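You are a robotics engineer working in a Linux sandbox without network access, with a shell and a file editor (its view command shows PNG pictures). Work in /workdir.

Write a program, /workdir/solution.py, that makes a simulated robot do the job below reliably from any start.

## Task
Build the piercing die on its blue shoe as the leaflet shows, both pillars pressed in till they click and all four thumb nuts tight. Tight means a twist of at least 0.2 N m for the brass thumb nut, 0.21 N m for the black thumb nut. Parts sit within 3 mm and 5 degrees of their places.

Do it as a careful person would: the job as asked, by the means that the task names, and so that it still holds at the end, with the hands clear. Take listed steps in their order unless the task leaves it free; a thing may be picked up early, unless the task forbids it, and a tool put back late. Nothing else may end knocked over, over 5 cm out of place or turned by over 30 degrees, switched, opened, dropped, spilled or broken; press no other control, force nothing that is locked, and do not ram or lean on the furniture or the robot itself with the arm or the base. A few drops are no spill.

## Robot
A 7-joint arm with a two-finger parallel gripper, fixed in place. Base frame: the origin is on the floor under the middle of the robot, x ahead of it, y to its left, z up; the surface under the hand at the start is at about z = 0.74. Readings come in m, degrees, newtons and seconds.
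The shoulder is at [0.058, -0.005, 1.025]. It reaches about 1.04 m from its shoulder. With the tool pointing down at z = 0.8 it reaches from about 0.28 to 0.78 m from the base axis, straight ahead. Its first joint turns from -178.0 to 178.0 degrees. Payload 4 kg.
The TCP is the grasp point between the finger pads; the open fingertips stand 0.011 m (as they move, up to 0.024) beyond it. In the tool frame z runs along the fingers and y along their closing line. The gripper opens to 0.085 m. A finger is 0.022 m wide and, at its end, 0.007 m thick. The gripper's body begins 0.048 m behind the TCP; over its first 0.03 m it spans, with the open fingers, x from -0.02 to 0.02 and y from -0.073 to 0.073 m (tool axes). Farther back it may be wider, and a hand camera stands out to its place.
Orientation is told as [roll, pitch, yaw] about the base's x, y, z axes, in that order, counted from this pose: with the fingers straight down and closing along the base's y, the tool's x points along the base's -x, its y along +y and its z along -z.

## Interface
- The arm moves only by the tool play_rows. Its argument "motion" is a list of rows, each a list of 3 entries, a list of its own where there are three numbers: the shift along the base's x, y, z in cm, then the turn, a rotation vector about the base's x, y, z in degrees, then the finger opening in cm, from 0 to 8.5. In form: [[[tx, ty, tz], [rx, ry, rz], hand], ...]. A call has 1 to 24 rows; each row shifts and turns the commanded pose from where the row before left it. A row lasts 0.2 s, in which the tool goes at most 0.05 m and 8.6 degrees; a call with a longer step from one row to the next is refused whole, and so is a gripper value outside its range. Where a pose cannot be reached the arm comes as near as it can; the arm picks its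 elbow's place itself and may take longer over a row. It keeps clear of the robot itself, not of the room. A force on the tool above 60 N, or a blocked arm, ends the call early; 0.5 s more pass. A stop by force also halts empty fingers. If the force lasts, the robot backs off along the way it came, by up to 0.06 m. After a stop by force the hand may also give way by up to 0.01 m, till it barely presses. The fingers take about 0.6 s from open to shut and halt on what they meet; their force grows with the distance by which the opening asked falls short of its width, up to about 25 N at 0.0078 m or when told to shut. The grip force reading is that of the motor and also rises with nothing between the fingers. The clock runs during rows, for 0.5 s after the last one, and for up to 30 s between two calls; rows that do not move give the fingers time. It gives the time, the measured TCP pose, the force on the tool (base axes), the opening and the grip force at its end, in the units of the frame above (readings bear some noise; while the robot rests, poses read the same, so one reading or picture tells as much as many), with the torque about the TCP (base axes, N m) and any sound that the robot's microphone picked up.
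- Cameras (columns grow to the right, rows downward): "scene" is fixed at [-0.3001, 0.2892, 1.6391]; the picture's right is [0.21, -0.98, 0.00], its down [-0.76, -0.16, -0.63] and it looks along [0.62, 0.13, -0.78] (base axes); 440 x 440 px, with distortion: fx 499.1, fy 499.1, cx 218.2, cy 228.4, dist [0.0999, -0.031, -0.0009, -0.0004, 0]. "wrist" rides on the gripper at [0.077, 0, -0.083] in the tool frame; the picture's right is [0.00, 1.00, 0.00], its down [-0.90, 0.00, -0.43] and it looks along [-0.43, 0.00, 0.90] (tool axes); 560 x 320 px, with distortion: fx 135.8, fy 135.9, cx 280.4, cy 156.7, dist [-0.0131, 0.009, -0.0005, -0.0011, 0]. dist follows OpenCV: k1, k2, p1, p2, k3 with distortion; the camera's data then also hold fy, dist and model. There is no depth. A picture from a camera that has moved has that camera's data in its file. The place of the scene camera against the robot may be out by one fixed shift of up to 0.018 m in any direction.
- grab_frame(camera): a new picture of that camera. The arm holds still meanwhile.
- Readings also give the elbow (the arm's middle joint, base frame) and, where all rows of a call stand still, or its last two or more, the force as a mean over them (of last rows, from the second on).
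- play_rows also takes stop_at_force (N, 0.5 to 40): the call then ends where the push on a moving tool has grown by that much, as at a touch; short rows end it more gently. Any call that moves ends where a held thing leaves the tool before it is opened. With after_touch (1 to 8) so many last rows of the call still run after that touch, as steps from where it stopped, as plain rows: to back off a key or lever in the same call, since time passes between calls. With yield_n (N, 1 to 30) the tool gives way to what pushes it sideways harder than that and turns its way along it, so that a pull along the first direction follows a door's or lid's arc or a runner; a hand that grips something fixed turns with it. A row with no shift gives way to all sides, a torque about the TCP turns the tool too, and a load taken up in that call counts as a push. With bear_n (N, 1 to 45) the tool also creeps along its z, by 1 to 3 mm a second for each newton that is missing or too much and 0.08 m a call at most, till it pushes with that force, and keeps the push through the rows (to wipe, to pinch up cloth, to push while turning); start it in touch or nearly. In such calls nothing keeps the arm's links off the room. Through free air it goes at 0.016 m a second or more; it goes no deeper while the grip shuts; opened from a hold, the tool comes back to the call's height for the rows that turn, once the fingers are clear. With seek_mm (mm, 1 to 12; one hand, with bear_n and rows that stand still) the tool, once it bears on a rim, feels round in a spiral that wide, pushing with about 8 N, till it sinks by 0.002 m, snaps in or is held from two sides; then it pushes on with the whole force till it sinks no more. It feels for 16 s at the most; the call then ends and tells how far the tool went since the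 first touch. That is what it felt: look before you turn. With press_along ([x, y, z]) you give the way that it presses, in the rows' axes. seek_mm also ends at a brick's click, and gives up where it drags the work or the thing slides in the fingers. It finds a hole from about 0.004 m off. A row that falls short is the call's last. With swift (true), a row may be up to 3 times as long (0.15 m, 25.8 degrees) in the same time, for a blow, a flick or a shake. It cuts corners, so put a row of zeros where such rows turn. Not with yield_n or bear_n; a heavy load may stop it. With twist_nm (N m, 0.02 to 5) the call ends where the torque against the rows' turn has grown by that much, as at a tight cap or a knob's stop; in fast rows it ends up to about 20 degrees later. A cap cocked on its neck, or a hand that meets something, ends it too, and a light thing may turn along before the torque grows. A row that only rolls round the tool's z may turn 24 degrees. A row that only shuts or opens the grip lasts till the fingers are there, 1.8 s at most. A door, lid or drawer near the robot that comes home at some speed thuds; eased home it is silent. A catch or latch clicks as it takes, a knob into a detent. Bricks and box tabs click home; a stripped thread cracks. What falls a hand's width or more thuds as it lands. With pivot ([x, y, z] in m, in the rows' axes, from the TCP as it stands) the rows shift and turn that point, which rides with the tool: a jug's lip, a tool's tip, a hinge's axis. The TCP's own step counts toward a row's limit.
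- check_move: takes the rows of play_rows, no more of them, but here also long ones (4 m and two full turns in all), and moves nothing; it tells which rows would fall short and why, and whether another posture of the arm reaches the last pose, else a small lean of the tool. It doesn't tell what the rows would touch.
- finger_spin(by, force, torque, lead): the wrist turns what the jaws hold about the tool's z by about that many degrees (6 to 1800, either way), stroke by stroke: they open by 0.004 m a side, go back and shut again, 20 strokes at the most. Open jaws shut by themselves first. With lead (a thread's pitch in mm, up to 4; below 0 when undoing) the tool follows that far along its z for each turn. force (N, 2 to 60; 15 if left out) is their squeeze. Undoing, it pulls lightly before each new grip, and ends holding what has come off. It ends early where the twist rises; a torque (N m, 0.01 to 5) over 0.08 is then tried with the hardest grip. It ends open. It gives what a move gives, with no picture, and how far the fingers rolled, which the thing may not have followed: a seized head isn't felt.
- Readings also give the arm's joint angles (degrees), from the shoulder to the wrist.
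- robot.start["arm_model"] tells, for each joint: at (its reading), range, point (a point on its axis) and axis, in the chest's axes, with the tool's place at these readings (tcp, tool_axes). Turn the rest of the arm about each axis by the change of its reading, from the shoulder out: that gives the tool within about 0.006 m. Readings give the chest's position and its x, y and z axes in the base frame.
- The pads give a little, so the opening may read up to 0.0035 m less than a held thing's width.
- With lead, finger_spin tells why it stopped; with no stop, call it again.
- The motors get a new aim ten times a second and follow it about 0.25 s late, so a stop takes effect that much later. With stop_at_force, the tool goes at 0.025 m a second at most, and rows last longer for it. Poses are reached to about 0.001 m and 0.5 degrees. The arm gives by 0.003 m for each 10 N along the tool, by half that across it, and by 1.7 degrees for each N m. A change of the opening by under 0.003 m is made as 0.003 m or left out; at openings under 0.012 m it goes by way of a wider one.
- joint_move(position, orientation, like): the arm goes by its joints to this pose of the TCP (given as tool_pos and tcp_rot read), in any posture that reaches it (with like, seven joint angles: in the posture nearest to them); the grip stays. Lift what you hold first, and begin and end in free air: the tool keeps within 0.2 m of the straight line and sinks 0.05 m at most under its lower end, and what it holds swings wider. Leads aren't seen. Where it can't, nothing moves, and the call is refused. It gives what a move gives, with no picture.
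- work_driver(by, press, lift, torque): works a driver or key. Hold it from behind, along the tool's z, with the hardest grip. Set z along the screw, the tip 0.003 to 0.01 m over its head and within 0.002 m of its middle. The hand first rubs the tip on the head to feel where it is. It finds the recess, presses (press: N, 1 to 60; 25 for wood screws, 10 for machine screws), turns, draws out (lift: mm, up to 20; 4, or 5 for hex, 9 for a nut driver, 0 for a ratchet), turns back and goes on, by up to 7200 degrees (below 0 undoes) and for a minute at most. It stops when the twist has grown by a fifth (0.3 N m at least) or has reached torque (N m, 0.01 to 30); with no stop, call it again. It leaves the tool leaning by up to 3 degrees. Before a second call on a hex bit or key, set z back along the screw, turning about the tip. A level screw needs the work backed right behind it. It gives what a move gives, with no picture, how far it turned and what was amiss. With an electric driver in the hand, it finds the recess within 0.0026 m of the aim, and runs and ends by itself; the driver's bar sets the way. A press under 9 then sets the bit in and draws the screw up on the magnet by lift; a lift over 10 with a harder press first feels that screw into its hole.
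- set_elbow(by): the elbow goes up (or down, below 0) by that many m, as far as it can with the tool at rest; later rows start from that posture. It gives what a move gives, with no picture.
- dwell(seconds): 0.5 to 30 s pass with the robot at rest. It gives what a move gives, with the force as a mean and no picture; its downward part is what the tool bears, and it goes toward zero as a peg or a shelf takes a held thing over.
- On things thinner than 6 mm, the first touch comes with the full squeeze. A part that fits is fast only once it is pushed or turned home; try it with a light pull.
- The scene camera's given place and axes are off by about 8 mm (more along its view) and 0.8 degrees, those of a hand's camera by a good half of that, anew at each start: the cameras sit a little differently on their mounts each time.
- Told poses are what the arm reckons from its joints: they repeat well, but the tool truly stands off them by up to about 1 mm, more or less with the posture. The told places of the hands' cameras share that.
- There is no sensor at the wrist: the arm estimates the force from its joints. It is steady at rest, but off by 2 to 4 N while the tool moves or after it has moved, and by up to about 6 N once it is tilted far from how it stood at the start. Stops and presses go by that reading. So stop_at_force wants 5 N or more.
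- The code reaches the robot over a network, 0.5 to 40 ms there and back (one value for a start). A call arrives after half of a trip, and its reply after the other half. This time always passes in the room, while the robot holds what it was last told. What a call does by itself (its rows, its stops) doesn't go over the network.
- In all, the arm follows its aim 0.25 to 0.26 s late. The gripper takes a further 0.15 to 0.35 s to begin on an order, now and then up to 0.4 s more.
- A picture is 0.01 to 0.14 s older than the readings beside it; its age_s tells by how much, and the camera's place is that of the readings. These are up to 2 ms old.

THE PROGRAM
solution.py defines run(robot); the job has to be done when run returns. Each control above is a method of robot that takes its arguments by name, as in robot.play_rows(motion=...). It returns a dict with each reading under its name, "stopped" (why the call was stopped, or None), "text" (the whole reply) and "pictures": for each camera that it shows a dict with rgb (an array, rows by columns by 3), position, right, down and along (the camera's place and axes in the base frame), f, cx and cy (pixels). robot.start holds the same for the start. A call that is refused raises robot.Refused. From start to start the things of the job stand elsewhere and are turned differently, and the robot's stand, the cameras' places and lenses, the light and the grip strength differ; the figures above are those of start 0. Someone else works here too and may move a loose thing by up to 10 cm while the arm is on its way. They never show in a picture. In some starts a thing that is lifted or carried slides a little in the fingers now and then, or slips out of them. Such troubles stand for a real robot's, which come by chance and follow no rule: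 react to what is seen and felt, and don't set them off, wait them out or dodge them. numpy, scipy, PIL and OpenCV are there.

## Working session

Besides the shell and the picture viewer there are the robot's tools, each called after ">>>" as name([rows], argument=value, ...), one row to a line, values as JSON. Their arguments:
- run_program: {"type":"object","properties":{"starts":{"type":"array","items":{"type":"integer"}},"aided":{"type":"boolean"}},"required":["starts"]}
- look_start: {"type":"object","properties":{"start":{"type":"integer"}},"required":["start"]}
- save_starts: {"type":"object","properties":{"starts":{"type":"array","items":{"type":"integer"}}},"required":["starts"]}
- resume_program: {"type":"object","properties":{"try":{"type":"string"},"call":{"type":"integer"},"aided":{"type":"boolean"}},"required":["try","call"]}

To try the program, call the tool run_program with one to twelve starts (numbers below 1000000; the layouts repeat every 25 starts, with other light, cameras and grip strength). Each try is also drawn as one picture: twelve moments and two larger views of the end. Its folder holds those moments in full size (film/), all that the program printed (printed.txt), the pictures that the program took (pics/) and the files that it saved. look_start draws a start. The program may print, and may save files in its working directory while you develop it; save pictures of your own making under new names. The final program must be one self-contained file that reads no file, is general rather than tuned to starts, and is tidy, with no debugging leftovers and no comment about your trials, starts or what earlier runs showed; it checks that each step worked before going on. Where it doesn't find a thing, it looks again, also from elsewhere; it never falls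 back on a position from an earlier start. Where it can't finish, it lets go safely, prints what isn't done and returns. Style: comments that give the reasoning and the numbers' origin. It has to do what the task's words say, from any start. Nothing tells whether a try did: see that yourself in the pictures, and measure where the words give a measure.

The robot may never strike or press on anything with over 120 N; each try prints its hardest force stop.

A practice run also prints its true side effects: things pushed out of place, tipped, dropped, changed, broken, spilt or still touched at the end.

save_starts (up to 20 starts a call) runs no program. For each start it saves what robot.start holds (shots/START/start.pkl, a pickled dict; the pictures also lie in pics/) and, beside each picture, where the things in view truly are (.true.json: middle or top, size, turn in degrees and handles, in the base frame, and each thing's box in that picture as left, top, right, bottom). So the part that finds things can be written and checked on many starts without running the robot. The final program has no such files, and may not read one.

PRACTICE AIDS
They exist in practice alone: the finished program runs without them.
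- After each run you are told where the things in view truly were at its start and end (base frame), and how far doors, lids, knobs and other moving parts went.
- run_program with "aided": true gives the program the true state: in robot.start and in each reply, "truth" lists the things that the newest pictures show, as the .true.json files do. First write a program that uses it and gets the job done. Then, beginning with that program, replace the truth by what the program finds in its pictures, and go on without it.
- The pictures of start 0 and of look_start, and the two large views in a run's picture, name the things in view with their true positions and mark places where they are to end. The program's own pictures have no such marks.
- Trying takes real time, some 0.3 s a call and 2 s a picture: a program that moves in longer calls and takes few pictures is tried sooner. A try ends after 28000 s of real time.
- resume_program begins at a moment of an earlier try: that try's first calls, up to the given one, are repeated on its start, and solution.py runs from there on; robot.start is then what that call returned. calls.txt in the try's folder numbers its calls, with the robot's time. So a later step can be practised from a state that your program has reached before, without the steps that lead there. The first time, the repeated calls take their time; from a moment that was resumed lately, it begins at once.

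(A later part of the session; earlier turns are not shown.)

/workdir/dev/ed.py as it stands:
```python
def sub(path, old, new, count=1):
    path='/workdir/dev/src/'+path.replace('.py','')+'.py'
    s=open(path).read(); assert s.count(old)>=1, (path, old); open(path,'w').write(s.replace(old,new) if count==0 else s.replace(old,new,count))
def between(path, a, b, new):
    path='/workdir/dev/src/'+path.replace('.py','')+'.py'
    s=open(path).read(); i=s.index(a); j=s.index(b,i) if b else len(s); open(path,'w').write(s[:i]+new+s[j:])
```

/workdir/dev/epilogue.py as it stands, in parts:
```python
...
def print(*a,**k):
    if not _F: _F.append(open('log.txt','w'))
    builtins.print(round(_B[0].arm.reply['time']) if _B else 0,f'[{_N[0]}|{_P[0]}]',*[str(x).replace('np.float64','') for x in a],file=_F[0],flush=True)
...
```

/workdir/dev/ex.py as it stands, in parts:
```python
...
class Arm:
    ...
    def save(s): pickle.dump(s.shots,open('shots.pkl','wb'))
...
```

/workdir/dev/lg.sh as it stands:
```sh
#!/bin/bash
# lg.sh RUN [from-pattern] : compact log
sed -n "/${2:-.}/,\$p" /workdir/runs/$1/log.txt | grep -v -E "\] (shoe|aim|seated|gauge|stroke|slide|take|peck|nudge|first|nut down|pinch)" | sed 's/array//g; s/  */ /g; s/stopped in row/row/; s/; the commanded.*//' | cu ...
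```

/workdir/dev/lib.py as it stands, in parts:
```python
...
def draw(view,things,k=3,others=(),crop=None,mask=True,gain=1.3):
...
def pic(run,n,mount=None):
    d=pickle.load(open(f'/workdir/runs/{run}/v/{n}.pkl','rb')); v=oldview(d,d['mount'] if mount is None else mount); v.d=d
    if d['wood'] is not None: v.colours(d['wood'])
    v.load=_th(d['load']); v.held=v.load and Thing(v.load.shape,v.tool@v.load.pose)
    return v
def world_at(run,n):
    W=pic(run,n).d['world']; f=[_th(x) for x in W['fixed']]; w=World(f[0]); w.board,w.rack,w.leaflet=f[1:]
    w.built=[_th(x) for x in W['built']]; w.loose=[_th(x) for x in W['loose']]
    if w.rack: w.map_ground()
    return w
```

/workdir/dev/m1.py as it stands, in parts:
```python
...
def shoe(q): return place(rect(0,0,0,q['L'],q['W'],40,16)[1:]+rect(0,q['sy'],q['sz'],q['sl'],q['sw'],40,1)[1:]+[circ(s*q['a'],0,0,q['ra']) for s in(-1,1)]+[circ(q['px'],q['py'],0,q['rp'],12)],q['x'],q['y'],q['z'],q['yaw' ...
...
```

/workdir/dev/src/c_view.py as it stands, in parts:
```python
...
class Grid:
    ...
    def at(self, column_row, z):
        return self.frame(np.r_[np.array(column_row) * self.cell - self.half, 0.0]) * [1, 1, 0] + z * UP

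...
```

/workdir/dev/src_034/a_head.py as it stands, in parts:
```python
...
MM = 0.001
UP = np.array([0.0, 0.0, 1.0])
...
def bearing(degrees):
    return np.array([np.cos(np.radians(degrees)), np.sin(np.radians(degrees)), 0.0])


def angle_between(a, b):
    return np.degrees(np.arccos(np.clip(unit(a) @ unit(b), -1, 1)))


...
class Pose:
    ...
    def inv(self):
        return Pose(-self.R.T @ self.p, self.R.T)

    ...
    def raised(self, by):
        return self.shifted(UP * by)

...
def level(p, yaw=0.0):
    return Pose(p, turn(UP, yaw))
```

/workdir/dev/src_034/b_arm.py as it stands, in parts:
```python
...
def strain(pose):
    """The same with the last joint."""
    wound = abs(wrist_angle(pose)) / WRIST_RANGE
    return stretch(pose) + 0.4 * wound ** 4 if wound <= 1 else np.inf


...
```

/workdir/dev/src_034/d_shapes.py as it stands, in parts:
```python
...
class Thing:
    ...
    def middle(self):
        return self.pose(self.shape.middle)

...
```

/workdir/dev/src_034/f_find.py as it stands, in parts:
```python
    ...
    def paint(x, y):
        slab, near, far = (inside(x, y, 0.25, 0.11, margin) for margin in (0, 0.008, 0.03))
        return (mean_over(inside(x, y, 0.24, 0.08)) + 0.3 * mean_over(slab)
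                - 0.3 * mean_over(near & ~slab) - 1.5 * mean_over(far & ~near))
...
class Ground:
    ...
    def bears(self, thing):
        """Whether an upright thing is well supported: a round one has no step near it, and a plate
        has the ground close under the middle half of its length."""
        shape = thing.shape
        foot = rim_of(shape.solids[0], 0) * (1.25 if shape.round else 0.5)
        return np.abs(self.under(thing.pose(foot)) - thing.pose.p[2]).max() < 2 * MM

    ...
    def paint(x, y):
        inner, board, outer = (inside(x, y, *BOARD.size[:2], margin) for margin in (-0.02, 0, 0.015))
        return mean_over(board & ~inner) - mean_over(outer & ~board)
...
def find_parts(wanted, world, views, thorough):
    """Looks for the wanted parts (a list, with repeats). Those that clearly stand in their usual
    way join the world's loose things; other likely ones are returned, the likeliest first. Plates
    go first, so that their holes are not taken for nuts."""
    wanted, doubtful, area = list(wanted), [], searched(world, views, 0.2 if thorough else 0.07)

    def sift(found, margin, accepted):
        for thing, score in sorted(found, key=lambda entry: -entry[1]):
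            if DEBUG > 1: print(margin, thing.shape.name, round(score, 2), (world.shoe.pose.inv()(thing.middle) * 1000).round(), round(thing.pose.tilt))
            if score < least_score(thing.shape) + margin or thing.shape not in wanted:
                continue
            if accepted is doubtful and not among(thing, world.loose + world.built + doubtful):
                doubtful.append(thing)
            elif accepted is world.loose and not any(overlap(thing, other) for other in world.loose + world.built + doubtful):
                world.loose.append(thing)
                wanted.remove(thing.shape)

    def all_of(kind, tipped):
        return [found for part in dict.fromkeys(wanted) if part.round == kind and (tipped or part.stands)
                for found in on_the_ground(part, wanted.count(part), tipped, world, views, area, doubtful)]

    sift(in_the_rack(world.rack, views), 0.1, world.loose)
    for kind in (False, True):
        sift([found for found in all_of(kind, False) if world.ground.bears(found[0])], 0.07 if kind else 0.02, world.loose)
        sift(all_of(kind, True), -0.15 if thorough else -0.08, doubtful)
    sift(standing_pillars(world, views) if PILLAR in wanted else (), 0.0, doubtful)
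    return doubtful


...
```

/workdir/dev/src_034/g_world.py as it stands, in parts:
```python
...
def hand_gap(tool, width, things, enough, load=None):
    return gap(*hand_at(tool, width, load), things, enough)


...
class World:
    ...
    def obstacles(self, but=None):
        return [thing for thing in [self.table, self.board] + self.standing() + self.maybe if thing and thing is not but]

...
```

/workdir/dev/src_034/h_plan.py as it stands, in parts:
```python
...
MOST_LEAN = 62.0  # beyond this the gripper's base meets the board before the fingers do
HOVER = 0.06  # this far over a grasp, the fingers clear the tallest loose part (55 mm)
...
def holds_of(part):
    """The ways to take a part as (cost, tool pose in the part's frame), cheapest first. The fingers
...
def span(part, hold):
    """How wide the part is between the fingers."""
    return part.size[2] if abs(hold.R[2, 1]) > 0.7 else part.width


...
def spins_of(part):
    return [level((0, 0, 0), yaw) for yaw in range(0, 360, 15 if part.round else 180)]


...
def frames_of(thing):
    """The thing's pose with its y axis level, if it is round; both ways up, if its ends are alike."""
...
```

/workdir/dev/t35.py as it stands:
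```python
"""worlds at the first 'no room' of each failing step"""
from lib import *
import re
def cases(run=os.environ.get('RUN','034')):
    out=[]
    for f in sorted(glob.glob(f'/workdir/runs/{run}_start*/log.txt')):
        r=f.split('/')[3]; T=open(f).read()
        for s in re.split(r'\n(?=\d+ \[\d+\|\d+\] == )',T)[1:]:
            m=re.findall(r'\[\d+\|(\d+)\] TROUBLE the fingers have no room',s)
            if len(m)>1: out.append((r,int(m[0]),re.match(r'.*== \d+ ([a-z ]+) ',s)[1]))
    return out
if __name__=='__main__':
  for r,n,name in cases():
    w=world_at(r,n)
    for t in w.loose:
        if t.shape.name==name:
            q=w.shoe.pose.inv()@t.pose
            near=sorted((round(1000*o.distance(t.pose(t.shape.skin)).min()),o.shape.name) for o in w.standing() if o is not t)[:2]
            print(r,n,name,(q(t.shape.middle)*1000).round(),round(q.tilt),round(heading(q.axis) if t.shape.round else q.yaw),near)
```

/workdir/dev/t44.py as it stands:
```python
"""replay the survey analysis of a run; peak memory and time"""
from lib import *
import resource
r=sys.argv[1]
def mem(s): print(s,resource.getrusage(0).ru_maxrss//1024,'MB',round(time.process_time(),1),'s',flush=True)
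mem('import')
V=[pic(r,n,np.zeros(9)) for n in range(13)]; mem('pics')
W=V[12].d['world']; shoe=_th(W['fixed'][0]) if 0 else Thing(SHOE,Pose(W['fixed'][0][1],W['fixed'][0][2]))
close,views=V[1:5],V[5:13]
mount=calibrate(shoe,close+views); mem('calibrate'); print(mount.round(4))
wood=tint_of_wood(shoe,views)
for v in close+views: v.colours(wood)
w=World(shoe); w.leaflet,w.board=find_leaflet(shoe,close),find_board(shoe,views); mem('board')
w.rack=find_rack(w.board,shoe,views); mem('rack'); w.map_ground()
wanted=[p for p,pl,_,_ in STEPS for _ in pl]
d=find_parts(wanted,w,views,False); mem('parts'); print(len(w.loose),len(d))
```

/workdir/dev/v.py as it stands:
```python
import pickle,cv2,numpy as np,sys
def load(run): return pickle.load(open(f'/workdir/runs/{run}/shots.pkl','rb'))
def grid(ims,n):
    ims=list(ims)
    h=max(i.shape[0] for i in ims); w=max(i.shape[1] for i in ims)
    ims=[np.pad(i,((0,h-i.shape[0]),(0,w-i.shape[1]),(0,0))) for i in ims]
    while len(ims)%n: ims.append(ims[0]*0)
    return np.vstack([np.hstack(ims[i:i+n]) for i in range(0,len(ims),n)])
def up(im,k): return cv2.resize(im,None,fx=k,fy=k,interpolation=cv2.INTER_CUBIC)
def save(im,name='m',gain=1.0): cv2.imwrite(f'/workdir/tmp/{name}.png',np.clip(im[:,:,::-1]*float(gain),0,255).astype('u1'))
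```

```bash
cd /workdir/dev; sed -n 150,215p src/c_view.py
```

```text
    """A level map: cell (row, column) lies at frame([column, row] * cell - half)."""

    def __init__(self, frame, half, cell):
        self.frame, self.cell = frame, cell
        self.half = np.round(np.array(half) / cell) * cell
        x, y = (np.arange(-h, h + cell / 2, cell) for h in self.half)
        self.local = np.stack(np.meshgrid(x, y), -1)

    def points(self, z):
        points = self.local @ self.frame.R[:, :2].T + self.frame.p
        points[..., 2] = z
        return points

    def at(self, column_row, z):
        return self.frame(np.r_[np.array(column_row) * self.cell - self.half, 0.0]) * [1, 1, 0] + z * UP

    def warp(self, view, image, z):
        """The image as if it were painted on the level plane at z, and where that is in view."""
        pixels = view.project(self.points(z))
        return view.sample(pixels, image), view.sees(pixels)

    def fuse(self, views, images, z):
        """One map from several views; each place comes from those that see it most from above."""
        total, weights = 0.0, 1e-20
        for view, image in zip(views, images):
            values, seen = self.warp(view, image, z)
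            weight = seen * unit(view.camera.p - self.points(z))[..., 2] ** 16
            total, weights = total + values * weight, weights + weight
        return (total / weights).astype(np.float32)


def ramp(value, low, high):
    return np.clip((value - low) / (high - low), 0, 1).astype(np.float32)


def blueness(rgb):
    """Above 0 on blue paint, about -0.05 on steel and -0.25 on wood, whatever the brightness."""
    return (rgb[..., 2] - rgb[..., 0]) / (rgb.sum(-1) + 20)


def best_matches(grid, z, layer, paint, reach, yaws, count=1):
    """Slides a pattern over a map. paint(x, y) gives its weights in the thing's own axes, out to
    reach. Returns the poses and scores of the best matches that lie apart from each other."""
    steps = np.arange(-int(reach / grid.cell), int(reach / grid.cell) + 1) * grid.cell
    u, v = np.meshgrid(steps, steps)
    scores = np.array([cv2.filter2D(layer, -1, paint(c * u + s * v, c * v - s * u).astype(np.float32),
                                    borderType=cv2.BORDER_CONSTANT) for c, s, _ in map(bearing, yaws)])
    best, matches = scores.max(0), []
    for _ in range(count):
        _, score, _, cell = cv2.minMaxLoc(best)
        matches.append((level(grid.at(cell, z), grid.frame.yaw + yaws[scores[:, cell[1], cell[0]].argmax()]), score))
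        cv2.circle(best, cell, int(np.clip(0.5 * reach, 0.012, 0.03) / grid.cell), -1.0, -1)
    return matches


def mean_over(mask):
    return mask / max(mask.sum(), 1)


def inside(x, y, length, width, margin=0.0):
    return (np.abs(x) < length / 2 + margin) & (np.abs(y) < width / 2 + margin)
```

```bash
cd /workdir/dev; python3 - <<'E'
from ed import *
between('c_view','    scores = np.array([cv2.filter2D','        cv2.circle(best','''    best, turns, matches = np.full(layer.shape, -np.inf, np.float32), np.zeros(layer.shape), []
    for yaw in yaws:
        c, s, _ = bearing(yaw)
        pattern = paint(c * u + s * v, c * v - s * u).astype(np.float32)
        scores = cv2.filter2D(layer, -1, pattern, borderType=cv2.BORDER_CONSTANT)
        turns[scores > best] = yaw
        best = np.maximum(best, scores)
    for _ in range(count):
        _, score, _, cell = cv2.minMaxLoc(best)
        matches.append((level(grid.at(cell, z), grid.frame.yaw + turns[cell[::-1]]), score))
''')
E
python3 t44.py 035_start84; cd ..; ./dev/lg.sh 035_start80 '== 3 ' 40 150;  grep -h "peck" runs/035_start80/log.txt | sed -n 1,60p | cut -c1-60 | awk 'NR<8 || NR%6==0'
```

```text
import 93 MB 0.6 s
pics 181 MB 0.7 s
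calibrate 225 MB 5.6 s
[ 0.0046  0.0066  0.0079  0.0077 -0.012  -0.0024 -1.2732 -1.0188 -1.6919]
board 253 MB 6.2 s
rack 254 MB 6.7 s
parts 311 MB 19.8 s
17 4
223 [121|28] == 3 die button 0.0
223 [121|28] plan die button 0.0 0.1 lean 0 0 wrist -5 0
229 [124|29] again die button 0.54 [ 0. -1. 0.]
235 [127|29] grip 0.0157 [-0.3 -0.3 -0.1]
253 [140|31] down 9.4 [0.2 0.1] [1. 0. 0.]
264 [149|32] touched 0.2
264 [149|32] == 4 die button 26.0
264 [149|32] plan die button 0.2 0.6 lean 10 10 wrist 34 -47
270 [152|33] again die button 0.51 [ 0. -2. 0.]
276 [155|33] grip 0.0152 [ 0.5 -0.1 -0. ]
452 [286|35] TROUBLE it does not find its hole
534 [324|49] study die button -> ('die button', (0.55), ([243.1, 152.9, -26.2]), (87.7), 87)
534 [324|49] aside die button 1.2 6.3 lean 12 10 wrist 31 -97 tilt 90
546 [327|50] again die button 0.54 [0. 0. 0.]
552 [330|50] grip 0.016 [0.2 0.6 0.4]
579 [346|54] study die button -> ('die button', (0.54), ([212.9, -24.9, -14.3]), (87.2), 139)
590 [352|57] aside die button 1.0 1.4 lean 47 28 wrist -116 -23 tilt 12
610 [356|58] again die button 0.49 [0. 0. 0.]
616 [359|58] grip 0.016 [-0.4 0.2 0.2]
643 [375|62] study die button -> ('die button', (0.61), ([220.2, -29.7, -14. ]), (0.0), 172)
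655 [381|65] plan die button 0.0 0.1 lean 0 0 wrist 1 -42
662 [384|66] again die button 0.54 [0. 0. 0.]
668 [387|66] grip 0.0157 [ 0.6 -0.1 -0.6]
684 [399|68] down 9.4 [-0.2 -0. ] [-0. 1. -0.]
695 [408|69] touched 0.2
695 [408|69] == 5 stripper plate 0.0
695 [408|69] plan stripper plate 0.0 0.0 lean 0 0 wrist 52 -72
703 [412|70] again stripper plate 0.65 [ 0. -2. 0.]
709 [415|70] grip 0.036 [-0.6 0. -0.1]
724 [423|72] down -0.4 [ 0.3 -0. ] [-0. 0. 2.]
740 [432|73] touched 0.1
746 [435|73] touched 0.2
746 [435|73] == 6 brass thumb nut -50.0
746 [435|73] plan brass thumb nut 0.0 0.4 lean 0 0 wrist -2 129
752 [438|74] again brass thumb nut 0.6 [1. 1. 0.]
758 [441|74] grip 0.0256 [-0.2 -0.4 -0.6]
917 [513|77] touched -0.1
917 [513|77] == 7 brass thumb nut 50.0
917 [513|77] aside brass thumb nut 0.6 1.2 lean 14 60 wrist 34 117 tilt 0
925 [516|78] again brass thumb nut 0.59 [1. 0. 0.]
126 [58|19] peck [0.2 0.1] -3.0 2.0 1.9 1.2
163 [81|23] peck -5.3
210 [110|27] peck [-0.7  0.1] -4.4 1.8 2.3 2.2
251 [138|31] peck [-0.4 -0.1] -4.3 1.9 1.5 1.1 1.4
290 [164|35] peck [-0.4 -0.5] -1.0 2.3 0.3
294 [167|35] peck [-0.2  0.3] -0.9 1.7 0.1
298 [170|35] peck [0.3 0.3] -1.0 1.4 0.1
320 [187|35] peck [ 0.1 -0.6] -1.2 1.7 1.0 0.1
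342 [203|35] peck [ 1.3 -1.6] 0.8 0.1
368 [223|35] peck [-0.2  2. ] -0.1 1.0 0.4
393 [242|35] peck [4.2 0.1] 0.7 0.5 0.0
417 [260|35] peck [1.4 2.3] 0.2 0.9 0.4
442 [279|35] peck [-1.  -2.9] 0.0 2.2 0.1
1194 [653|93] peck [-0.1 -0.3] -4.8 1.6 1.9 2.1
1466 [822|117] peck [-0.4 -0.4] -4.5 2.1 2.2 2.0 2.2 2.1 2.5
```

```bash
cd /workdir; grep -E "==|INJECT" runs/034_start71/log.txt | cut -c1-70 | tr '\n' ';' | sed 's/\[[0-9|]*\]//g'; echo; echo; for k in 'die spring' 'guide pillar' 'piercing punch' 'stop pin' 'die button'; do echo -n "$k: "; cat runs/035_start*/log.txt | awk -v k="$k" '/ == /{on=index($0,k)>0} on&&/\] down /{printf "%s ",$4}'; echo; done; grep -h -E "<" runs/035_start*/log.txt | cut -d']' -f2- | sed 's/stopped in row [0-9]*//' | cut -c1-90 | sort | uniq -c | sort -rn | head
```

```text
134  == 0 stop pin 0.0;179  == 1 die block 0.0;196  INJECT 7 22 [-203.  -21.   97.];310  == 2 die button -26.0;325  INJECT 1 24 [293. -10.  91.];430  == 3 die button 0.0;468  == 4 die button 26.0;508  == 5 stripper plate 0.0;554  == 6 brass thumb nut -50.0;598  == 7 brass thumb nut 50.0;679  == 8 guide pillar -100.0;731  == 9 guide pillar 100.0;781  == 10 die spring -100.0;798  INJECT 8 29 [169.  66. 192.];902  == 11 die spring 100.0;920  INJECT 6 21 [228.  70. 192.];1027  == 12 punch holder 0.0;1076  == 13 piercing punch -26.0;1095  INJECT 13 23 [-77.  12. 215.];1216  == 14 piercing punch 0.0;1234  INJECT 6 28 [-264.   27.  215.];1355  == 15 piercing punch 26.0;1714  == 16 shank plate 0.0;1730  INJECT 4 30 [ 150. -203.  159.];1852  == 17 black thumb nut -50.0;1873  INJECT 12 34 [236. -96. 189.];1999  == 18 black thumb nut 50.0;

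die spring: -0.2 0.1 -0.5 -0.4 -0.1 0.0 -0.3 -1.6 -0.1 0.2 -0.2 1.9 -0.0 0.1 -0.7 -1.0 0.1 -0.2 -0.3 0.1 -0.3 0.3 
guide pillar: 7.0 1.1 1.7 1.0 1.2 2.3 1.0 1.6 1.1 1.6 1.6 1.0 1.3 1.5 1.6 1.8 1.1 1.1 1.4 1.7 1.0 1.3 
piercing punch: -0.1 0.2 0.4 -0.1 0.5 0.3 0.2 0.7 0.9 0.5 0.0 0.2 0.4 1.2 1.1 2.3 0.7 0.8 0.4 0.4 0.7 0.5 0.5 0.1 0.7 0.8 3.8 1.0 0.9 0.4 0.8 0.5 0.3 
stop pin: 0.0 1.3 1.2 0.4 0.9 1.0 0.9 1.3 1.0 0.9 0.7 
die button: 9.3 9.2 11.5 9.3 9.8 9.1 9.3 9.7 9.4 9.5 9.2 9.1 10.3 9.3 9.1 9.6 9.8 9.8 9.3 9.4 9.4 9.1 9.4 9.8 9.3 9.6 9.6 9.6 10.1 9.1 9.9 9.7 9.7 
     16     < play_rows snap None
      6     < play_rows snap : the force on the tool changed by as much as was asked; the commande
      6     < play_rows None : the held thing left the tool; the commanded pose is now the measure
      2     < play_rows thud : the held thing left the tool; the commanded pose is now the measure
```

```bash
cd /workdir; cat dev/src/b_arm.py
```

```text
# ---------------------------------------------------------------------------------------------
# The arm
# ---------------------------------------------------------------------------------------------

CAMERA_AT = np.array([0.077, 0.0, -0.083])  # in the tool frame
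SHOULDER = np.array([0.058, -0.005, 1.025])
UPPER_ARM, FOREARM = 0.4208, 0.3143
FULL_OPEN = 0.085
MOST_ROWS = 24
OUT_OF_REACH = "out of reach"
WRIST_RANGE = 140.0  # the last joint has +-175 degrees; the elbow's swing uses up to 30 of them
WRIST_REACH = (0.255, 0.725)  # by the arm model the wrist can be 0.245 to 0.735 m from the shoulder


def fingertip(width):
    """How far the fingertips stand beyond the TCP. They ride on a 57 mm link, which gives the
    11 mm (open) to 24 mm (nearly shut) of the data sheet."""
    return np.sqrt(0.0572 ** 2 - (width / 2 - 0.005) ** 2) - 0.0326


def tool_pose(p, yaw, pitch=0.0):
    """Fingers down. A positive pitch swings the fingertips towards the camera's side."""
    return Pose(p, turn(UP, yaw) @ turn([0, 1, 0], pitch) @ TOOL_DOWN)


def tool_yaw(pose):
    """The yaw of a tool whose closing line is about level."""
    return heading(pose.R[:, 1]) - 90.0


def wrist_of(pose):
    """From the shoulder to the middle of the wrist, which lies 0.31 m behind the TCP."""
    return pose.p - 0.31 * pose.axis - SHOULDER


def wrist_angle(pose):
    """About what the last joint reads in this pose: 0 with the camera facing away from the base."""
    return wrap(tool_yaw(pose) - heading(wrist_of(pose)) - 180.0)


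def stretch(pose):
    """How awkward the pose is for the arm with its elbow up, but for the last joint: about 0 at
    ease, infinite out of reach."""
    wrist = wrist_of(pose)
    out, reach = np.hypot(*wrist[:2]), np.linalg.norm(wrist)
    if not WRIST_REACH[0] < reach < WRIST_REACH[1] or out < 0.15:
        return np.inf
    rise = np.arctan2(wrist[2], out) + np.arccos((UPPER_ARM ** 2 + reach ** 2 - FOREARM ** 2) / (2 * UPPER_ARM * reach))
    bend = angle_between(wrist - UPPER_ARM * (np.cos(rise) * bearing(heading(wrist)) + np.sin(rise) * UP), pose.axis)
    if bend > 110:  # the sixth joint ends at 117 degrees
        return np.inf
    # A straight wrist makes its two roll joints spin against each other.
    return 0.5 * max(1 - bend / 15, 0) + 20 * max(reach - WRIST_REACH[1] + 0.025, WRIST_REACH[0] + 0.025 - reach, 0)


def strain(pose):
    """The same with the last joint."""
    wound = abs(wrist_angle(pose)) / WRIST_RANGE
    return stretch(pose) + 0.4 * wound ** 4 if wound <= 1 else np.inf


def drawn_in(pose):
    """The pose, moved towards or away from the shoulder until the arm can get there."""
    outward = bearing(heading(wrist_of(pose)))
    nearby = (pose.shifted(outward * far * MM) for far in sorted(range(-300, 200, 4), key=abs))
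    return next((other for other in nearby if stretch(other) < np.inf), pose)


def line(start, end, step, spin=None):
    """Poses from start to end, at most step and 8 degrees apart. The yaw changes by spin (the
    short way if None)."""
    if spin is None:
        spin = wrap(tool_yaw(end) - tool_yaw(start))
    rest = Rotation.from_matrix(start.R.T @ turn(UP, -spin) @ end.R).as_rotvec()
    count = int(np.ceil(max(np.linalg.norm(end.p - start.p) / step,
                            (abs(spin) + np.degrees(np.linalg.norm(rest))) / 8.0, 1e-3) - 1e-6))
    return [Pose(start.p + (end.p - start.p) * t,
                 turn(UP, spin * t) @ start.R @ Rotation.from_rotvec(rest * t).as_matrix())
            for t in np.arange(1, count + 1) / count]


def within_reach(start, poses, step):
    """The way from start through the poses, drawn in where it has to be."""
    poses = [drawn_in(pose) for pose in poses]
    return [pose for a, b in zip([start] + poses, poses)
            for pose in (line(a, b, step) if np.linalg.norm(b.p - a.p) > 1.2 * step else [b])]


def sweep(start, end, step=0.04):
    """Like line, but on an arc round the base, and without crossing the last joint's stop."""
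    arc = wrap(heading(wrist_of(end)) - heading(wrist_of(start)))
    spin = arc + wrist_angle(end) - wrist_angle(start)
    a, b = start.p - SHOULDER, turn(UP, -arc) @ (end.p - SHOULDER)
    length = np.linalg.norm(b - a) + np.radians(abs(arc)) * max(np.hypot(*a[:2]), np.hypot(*b[:2]))
    poses = line(start, end, step * max(np.linalg.norm(end.p - start.p), 1e-6) / max(length, 1e-6), spin)
    shares = np.arange(1, len(poses) + 1) / len(poses)
    return [Pose(SHOULDER + turn(UP, arc * t) @ (a + (b - a) * t), pose.R) for t, pose in zip(shares, poses)]


class Arm:
    """Moves to absolute poses by way of the relative rows, and keeps track of the commanded pose,
    which differs from the measured one while the tool bears on something."""

    def __init__(self, robot):
        self.robot = robot
        self.opening, self.clicked = FULL_OPEN, False
        self._note(robot.start)

    def _note(self, reply, aim=None):
        rotation = Rotation.from_euler("xyz", reply["tcp_rot"], degrees=True).as_matrix()
        self.pose, self.width = Pose(reply["tool_pos"], rotation @ TOOL_DOWN), reply["width"]
        self.stopped = reply["stopped"] or (OUT_OF_REACH if OUT_OF_REACH in reply["text"] else None)
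        self.clicked |= any(sound in str(reply.get("heard")) for sound in ("snap", "click"))
        self.aim = self.pose if aim is None or self.stopped else aim
        if DEBUG: self.reply, self.joints = reply, reply["joint angles"]

    def _rows(self, poses):
        """The rows through the poses, and the pose at which they end. The robot leaves out shifts of
        a few hundredths of a mm, so these are saved up till they make a step of 0.2 mm."""
        rows, last = [], self.aim
        for pose in poses:
            shift = np.round((pose.p - last.p) / (0.2 * MM)) * 0.2 * MM
            spin = np.degrees(Rotation.from_matrix(pose.R @ last.R.T).as_rotvec())
            rows.append([(shift * 100).tolist(), spin.tolist(), self.opening * 100])
            last = Pose(last.p + shift, pose.R)
        return rows, last

    def play(self, poses, **options):
        """Runs through the poses, a row each. True if nothing stopped it."""
        for first in range(0, len(poses), MOST_ROWS):
            rows, end = self._rows(poses[first:first + MOST_ROWS])
            self._note(self.robot.play_rows(motion=rows, **options), end)
            if self.stopped:
                return False
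        return True

    def follow(self, poses):
        """Runs through the poses, which lie in free air, and comes to rest. The joints stick and
        slip by 0.5 mm round the commanded pose, so the reading only gets a share in its estimate."""
        if not self.play(poses + poses[-1:] * 2):
            raise Trouble(f"the arm was held up ({self.stopped})")
        miss = self.pose.p - self.aim.p
        if np.linalg.norm(miss) > 8 * MM:
            raise Trouble("the arm was held up")
        lag = Rotation.from_matrix(self.pose.R @ self.aim.R.T).as_rotvec()
        self.aim = Pose(self.aim.p + 0.35 * miss, Rotation.from_rotvec(0.35 * lag).as_matrix() @ self.aim.R)

    def move(self, end, step=0.02):
        self.follow(line(self.aim, end, step))

    def jump(self, pose):
        """Goes to a pose high over the table by the joints, into a posture with the elbow on top."""
        like = [heading(wrist_of(pose)), 20, 0, 90, 0, 70, wrist_angle(pose)]
        angles = Rotation.from_matrix(pose.R @ TOOL_DOWN).as_euler("xyz", degrees=True)
        try:
            self._note(self.robot.joint_move(position=pose.p.tolist(), orientation=angles.tolist(), like=like))
        except self.robot.Refused:
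            self.play(within_reach(self.aim, sweep(self.aim, pose), 0.04))

    def feel(self, z, force=6.0, step=2 * MM):
        """Goes straight up or down to z, or till the force has changed by that much. True if it was
        stopped. The force reading jumps by several newtons in free air too, so a stop only counts
        when the next one comes at the same height."""
        column = self.aim
        for _ in range(4):
            before = self.pose.p[2]
            rows = line(self.aim, column.at_height(z), max(step, abs(z - self.aim.p[2]) / (MOST_ROWS - 1)))
            if self.play(rows, stop_at_force=force):
                return False
            if "row's line" not in self.stopped:
                break
            self.aim = column.at_height(self.pose.p[2])
            if abs(self.pose.p[2] - before) < MM:
                break
        return True

    def dab(self, z):
        """Goes down to z in small steps, till the tool no longer follows. True in that case. As the
        arm gives, a step makes under 4 N, which is less than the force reading can tell."""
        while self.pose.p[2] > z:
            before = self.pose.p[2]
            self.play([self.aim.at_height(before - 1.7 * MM)] * 3)
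            if DEBUG: self.dabs = getattr(self, 'dabs', []) + [round((before - self.pose.p[2]) * 1000, 1)]
            if self.pose.p[2] > before - 0.5 * MM:
                return True
        return False

    def press(self, force):
        """Pushes down by that force. The arm gives by about 0.5 mm for each newton."""
        self.feel(self.pose.p[2] - (3 + 0.6 * force) * MM, force, MM)

    def seek(self, reach_mm, force):
        """Bears down and feels round for a hole."""
        self.play([self.aim] * 3, bear_n=force, seek_mm=reach_mm, press_along=[0, 0, -1])
        self.aim = self.pose

    def roll(self, degrees, step=13.0, lead=0.0, **options):
        """Turns the tool about its own axis, clockwise from above, and sinks by lead for each turn.
        True if it got round. Rows of over 13 degrees outrun the last joint and swing the elbow."""
        angles = np.linspace(0, degrees, int(np.ceil(abs(degrees) / step)) + 1)[1:]
        return self.play([self.aim @ level(UP * lead * angle / 360, angle) for angle in angles], **options)

    def grip(self, opening):
        self.opening = float(np.clip(opening, 0.0, FULL_OPEN))
        self.play([self.aim])
```

```bash
cd /workdir/dev; python3 - <<'E'
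from ed import *
sub('f_find','''        sift([found for found in all_of(kind, False) if world.ground.bears(found[0])], 0.07 if kind else 0.02, world.loose)
''','''        # One that is off the board has most likely rolled there.
        sift([(thing, score) for thing, score in all_of(kind, False) if world.ground.bears(thing)
              and thing.pose.p[2] > world.board.pose.p[2] - 2 * MM], 0.07 if kind else 0.02, world.loose)
''')
E
cat > t45.py <<'E'
"""why no pick: for every hold, which obstacle blocks"""
from t35 import *
import collections
for r,n,name in cases():
    w=world_at(r,n)
    for t in w.loose:
        if t.shape.name!=name: continue
        part=t.shape; others=w.obstacles(but=t); C=collections.Counter()
        for cost,hold in holds_of(part):
            for frame in frames_of(t):
                for spin in spins_of(part):
                    tool=frame@spin@hold
                    if angle_between(tool.axis,-UP)>MOST_LEAN: continue
                    if max(strain(tool),strain(tool.raised(HOVER)))==np.inf: C['reach']+=1; continue
                    b=[o.shape.name for o in others if hand_gap(tool,span(part,hold)+.007,[o],MM)<0]
                    if b: C[','.join(sorted(set(b)))]+=1
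                    elif hand_gap(tool,span(part,hold)+.007,[t],MM)<0: C['self']+=1
                    else: C['OK']+=1
        print(r,t.middle.round(3),C['OK'],C.most_common(9))
E
python3 t45.py; cat t36.py
```

```text
034_start65 [0.529 0.567 0.746] 0 [('reach', 1286), ('leaflet,table', 165), ('board,leaflet,table', 55), ('board,leaflet,shoe,table', 21), ('leaflet', 19), ('board,table', 18), ('board,brass thumb nut,die block,die spring,guide pillar,leaflet,punch holder,shoe,stripper plate,table', 15), ('leaflet,punch holder,table', 12), ('board,brass thumb nut,die block,piercing punch,punch holder,shoe,stop pin,stripper plate,table', 12)]
034_start70 [0.42  0.062 0.757] 0 [('reach', 1013), ('board,shoe', 76), ('board,die spring,guide pillar,punch holder,shoe', 70), ('board,piercing punch,punch holder,shoe', 54), ('board,shoe,table', 48), ('board,table', 43), ('board,brass thumb nut,die block,die button,die spring,guide pillar,piercing punch,punch holder,shoe,stop pin,stripper plate,table', 36), ('board,brass thumb nut,die block,die spring,guide pillar,piercing punch,punch holder,shoe,stripper plate', 33), ('board,die spring,guide pillar,piercing punch,punch holder,shoe', 30)]
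034_start71 [0.288 0.459 0.757] 0 [('reach', 1028), ('board,rack', 185), ('board,rack,table', 60), ('board,die spring,guide pillar,punch holder,rack', 57), ('board,punch holder,rack', 55), ('board,die spring,guide pillar,punch holder,rack,shoe', 54), ('board,brass thumb nut,die block,die button,die spring,guide pillar,piercing punch,punch holder,rack,shoe,stripper plate', 41), ('die spring,guide pillar,punch holder,rack', 38), ('board,brass thumb nut,die block,die spring,guide pillar,piercing punch,punch holder,rack,shoe,stripper plate', 38)]
034_start73 [0.495 0.414 0.797] 0 [('reach', 1036), ('piercing punch,punch holder', 439), ('guide pillar,piercing punch,punch holder', 228), ('guide pillar,punch holder', 168), ('piercing punch,punch holder,stripper plate', 145), ('die spring,guide pillar,punch holder', 139), ('brass thumb nut,die spring,guide pillar,piercing punch,punch holder,stripper plate', 69), ('guide pillar,piercing punch,punch holder,stripper plate', 61), ('brass thumb nut,die spring,guide pillar,punch holder,stripper plate', 56)]
from lib import *
ims=[]
for a in sys.argv[2:]:
    r,ns=a.split(':')
    for n in ns.split(','):
        v=pic('031_start'+r if len(r)<4 else r,int(n)); im=np.clip(v.rgb*1.2,0,255).astype('u1').copy(); cv2.putText(im,f'{r[-2:]}:{n}',(2,14),0,.5,(255,255,0),1); ims.append(im)
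save(grid(ims,int(sys.argv[1])))
```

```bash
cd /workdir/dev; sed -n '/== 17/,$p' ../runs/034_start69/log.txt | grep -E "TROUBLE|INJECT|study|aside|plan|nut down|first|nudge|touched|seated|==" | sed 's/array//g; s/  */ /g' | cut -c1-130 | head -48; echo; ./lg.sh 034_start73 '== 7 ' 16 140
```

```text
1801 [948|228] == 17 black thumb nut -50.0
1801 [948|228] aside black thumb nut 0.6 0.5 lean 20 30 wrist 36 0 tilt 0
1844 [969|233] study black thumb nut -> ('black thumb nut', (0.55), ([ 180.7, -190. , -15. ]), (0.0), 4)
1844 [969|233] plan black thumb nut 0.0 0.4 lean 0 0 wrist -3 129
1866 [979|235] INJECT 25 31 [-50. 1. 174.]
1868 [980|235] TROUBLE injected
1892 [991|238] seated 0.29 [-0.5 -0.5 3. ] 0.0
1969 [1029|257] study black thumb nut -> ('black thumb nut', (0.29), ([347.3, 311.5, 9.3]), (56.9), 20)
1986 [1036|260] study black thumb nut -> ('black thumb nut', (0.33), ([-287.9, 297.5, -4.9]), (51.2), 215)
2001 [1043|263] study black thumb nut -> ('black thumb nut', (0.35), ([277.4, 276.3, -19. ]), (91.4), 205)
2046 [1066|274] study black thumb nut -> ('black thumb nut', (0.2), ([ 387.4, -254.4, -11.7]), (48.1), 90)
2046 [1066|274] aside black thumb nut 1.3 1.7 lean 20 56 wrist 8 0 tilt 14
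2095 [1088|279] study black thumb nut -> ('black thumb nut', (0.56), ([221. , -68.3, -15. ]), (0.0), -87)
2110 [1094|282] seated 0.28 [-0.5 -0.5 0. ] 0.0
2188 [1132|301] study black thumb nut -> ('black thumb nut', (0.21), ([335.1, 318. , -24.5]), (97.4), -10)
2204 [1139|304] study black thumb nut -> ('black thumb nut', (0.35), ([-296.3, 293.3, 0.8]), (26.9), -46)
2219 [1146|307] study black thumb nut -> ('black thumb nut', (0.34), ([283.7, 264.1, 2.8]), (95.3), 210)
2230 [1152|310] study black thumb nut -> ('black thumb nut', (0.3), ([301.2, 289.7, -20.8]), (89.2), -12)
2275 [1175|321] study black thumb nut -> ('black thumb nut', (0.22), ([ 381.1, -254.9, -11.4]), (47.0), 90)
2275 [1175|321] plan black thumb nut 0.0 0.4 lean 0 0 wrist 25 129
2298 [1187|324] TROUBLE the arm was held up
2334 [1202|327] seated 0.28 [-0.5 -0.5 2. ] 0.0
2380 [1224|338] study black thumb nut -> ('black thumb nut', (0.57), ([221.8, -67.6, -15. ]), (0.0), -120)
2426 [1246|349] study black thumb nut -> ('black thumb nut', (0.23), ([347.2, 318. , -3. ]), (73.6), 0)
2442 [1253|352] study black thumb nut -> ('black thumb nut', (0.33), ([-294.6, 294. , 1. ]), (41.1), -121)
2457 [1260|355] study black thumb nut -> ('black thumb nut', (0.36), ([277.6, 276.7, -18.2]), (93.0), 208)
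2501 [1283|366] study black thumb nut -> ('black thumb nut', (0.21), ([ 375.7, -254.5, -12. ]), (47.4), 89)
2501 [1283|366] plan black thumb nut 0.0 0.4 lean 0 0 wrist -38 129
2526 [1295|369] TROUBLE the arm was held up
2564 [1310|372] seated 0.29 [-0.5 -0.5 2. ] 0.0
2609 [1332|383] study black thumb nut -> ('black thumb nut', (0.56), ([222.1, -67.4, -15. ]), (0.0), 112)
2655 [1354|394] study black thumb nut -> ('black thumb nut', (0.23), ([317.8, 309.2, -7.3]), (92.1), -17)
2670 [1361|397] study black thumb nut -> ('black thumb nut', (0.33), ([-288.6, 299.4, -7. ]), (48.0), 217)
2685 [1368|400] study black thumb nut -> ('black thumb nut', (0.35), ([284.6, 261.9, 2.8]), (94.3), 210)
2730 [1391|411] study black thumb nut -> ('black thumb nut', (0.21), ([ 385.3, -247.7, -4.5]), (50.7), 90)
2730 [1391|411] plan black thumb nut 0.0 0.4 lean 0 0 wrist 59 129
2755 [1404|414] nut down 12.1 [-0.4 0.2] [1. 0. 1.] [ 0.0012 -0.0003 0.0257]
2765 [1407|414] first stroke 12.4 [-1. -0. 1.]
2766 [1408|414] nudge [-3.3 -0.8 -0.1] False [-0. 0. 0.]
2774 [1413|415] nut down 12.4 [-0. 0.2] [ 0. -1. 1.] [-0.0004 -0.0005 0.0257]
2784 [1416|415] first stroke 12.5 [ 0. -0. 1.]
2785 [1417|415] nudge [-3.3 -0.9 0. ] False [ 1. -0. 0.]
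2794 [1422|416] nut down 12.2 [0.3 0.1] [0. 0. 0.] [-0.0004 -0.0008 0.0257]
2804 [1425|416] first stroke 12.2 [-0. -0. 1.]
2805 [1426|416] nudge [-3.4 0.2 0. ] False [ 0. -0. 0.]
2812 [1428|416] TROUBLE its thread does not catch
2847 [1442|419] seated 0.44 [ 0. 0.5 -1. ] 0.0
2893 [1464|430] study black thumb nut -> ('black thumb nut', (0.56), ([221.8, -66.1, -15. ]), (0.0), -58)

630 [346|88] == 7 brass thumb nut 50.0
630 [346|88] plan brass thumb nut 0.0 0.4 lean 0 0 wrist 3 128
636 [349|89] again brass thumb nut 0.68 [0. 1. 0.]
642 [352|89] grip 0.0256 [ 0. 0.1 -0.1]
644 [355|90] < play_rows None row 5: the held thing left the tool
645 [355|90] TROUBLE the arm was held up (row 5: the held thing left the tool
645 [356|90] < play_rows thud, thud None
646 [357|90] < play_rows thud None
746 [405|112] study brass thumb nut -> ('brass thumb nut', (0.16), ([-317.3, -22.7, 20.7]), (85.6), 90)
776 [422|120] FAILED brass thumb nut no brass thumb nut is to be seen
785 [426|120] == 8 guide pillar -100.0
785 [426|120] plan guide pillar 0.2 0.2 lean 10 10 wrist -5 -7
797 [432|121] grip 0.0184 [-0.4 -0.2 -0.3]
813 [444|123] down 1.6 [-0. 0.2] [-3. -2. 0.]
813 [445|123] < play_rows snap row 20: the force on the tool changed by as much as was asked
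822 [446|123] press 0.4 True [-2. 0. 1.]
```

```bash
cd /workdir/dev; cat ../runs/035_start*/log.txt | awk '/ == /{k=$5} /\] seated/{s[k]=s[k]" "$4} END{for(k in s) if(k=="black"||k=="brass") print k,s[k]}'; cat > t46.py <<'E'
"""crops round a shoe-frame point: t46 RUN x,y,z half pics..."""
from lib import *
r=sys.argv[1]; p=np.array(eval(sys.argv[2]))*MM; h=int(sys.argv[3]); ims=[]
for n in map(int,sys.argv[4:]):
    v=pic(r,n); w=world_at(r,n); ims.append(draw(v,[],4,crop=(w.shoe.pose(p),h),mask=False))
save(grid(ims,min(len(ims),4)))
E
python3 t46.py 034_start69 -50,0,105 35 235 236 237 416 417 418 414 415
```

```text
black  0.49 0.53 0.52 0.5 0.5 0.51 0.51 0.51 0.46 0.48 0.5 0.48 0.5 0.53 0.52 0.54 0.52 0.52 0.48 0.49 0.48 0.52
brass  0.73 0.71 0.64 0.64 0.62 0.69 0.62 0.67 0.62 0.63 0.57 0.7 0.72 0.69 0.65 0.69 0.73 0.69 0.61 0.69 0.67 0.65
```

View /workdir/tmp/m.png

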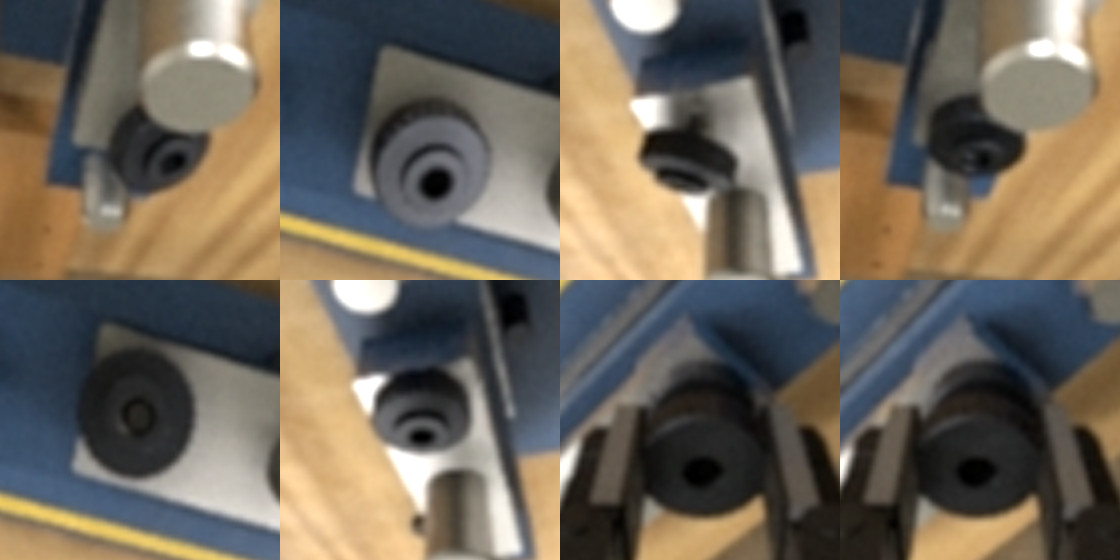

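```bash
cd /workdir/dev; python3 - <<'E'
from lib import *
r='034_start73'
v=pic(r,89); w=world_at(r,89); print('held at',(w.shoe.pose.inv()(v.tool.p)*1000).round(), v.tool.p.round(3))
print([l[:200] for l in open(f'../runs/{r}/calls.txt').read().splitlines()[352:357]])
ims=[]
for n in (94,95,96,97,98,99,100,101):
    v=pic(r,n); im=np.clip(v.rgb*1.2,0,255).astype('u1').copy(); cv2.putText(im,f'{n}',(2,14),0,.5,(255,255,0),1); ims.append(im)
save(grid(ims[:6],2))
E
```

```text
held at [ 101. -233.    4.] [0.397 0.142 0.777]
['353 643.8 s play_rows', '354 645.3 s play_rows', '355 646.0 s play_rows', '356 647.2 s play_rows', '357 649.2 s play_rows']
```

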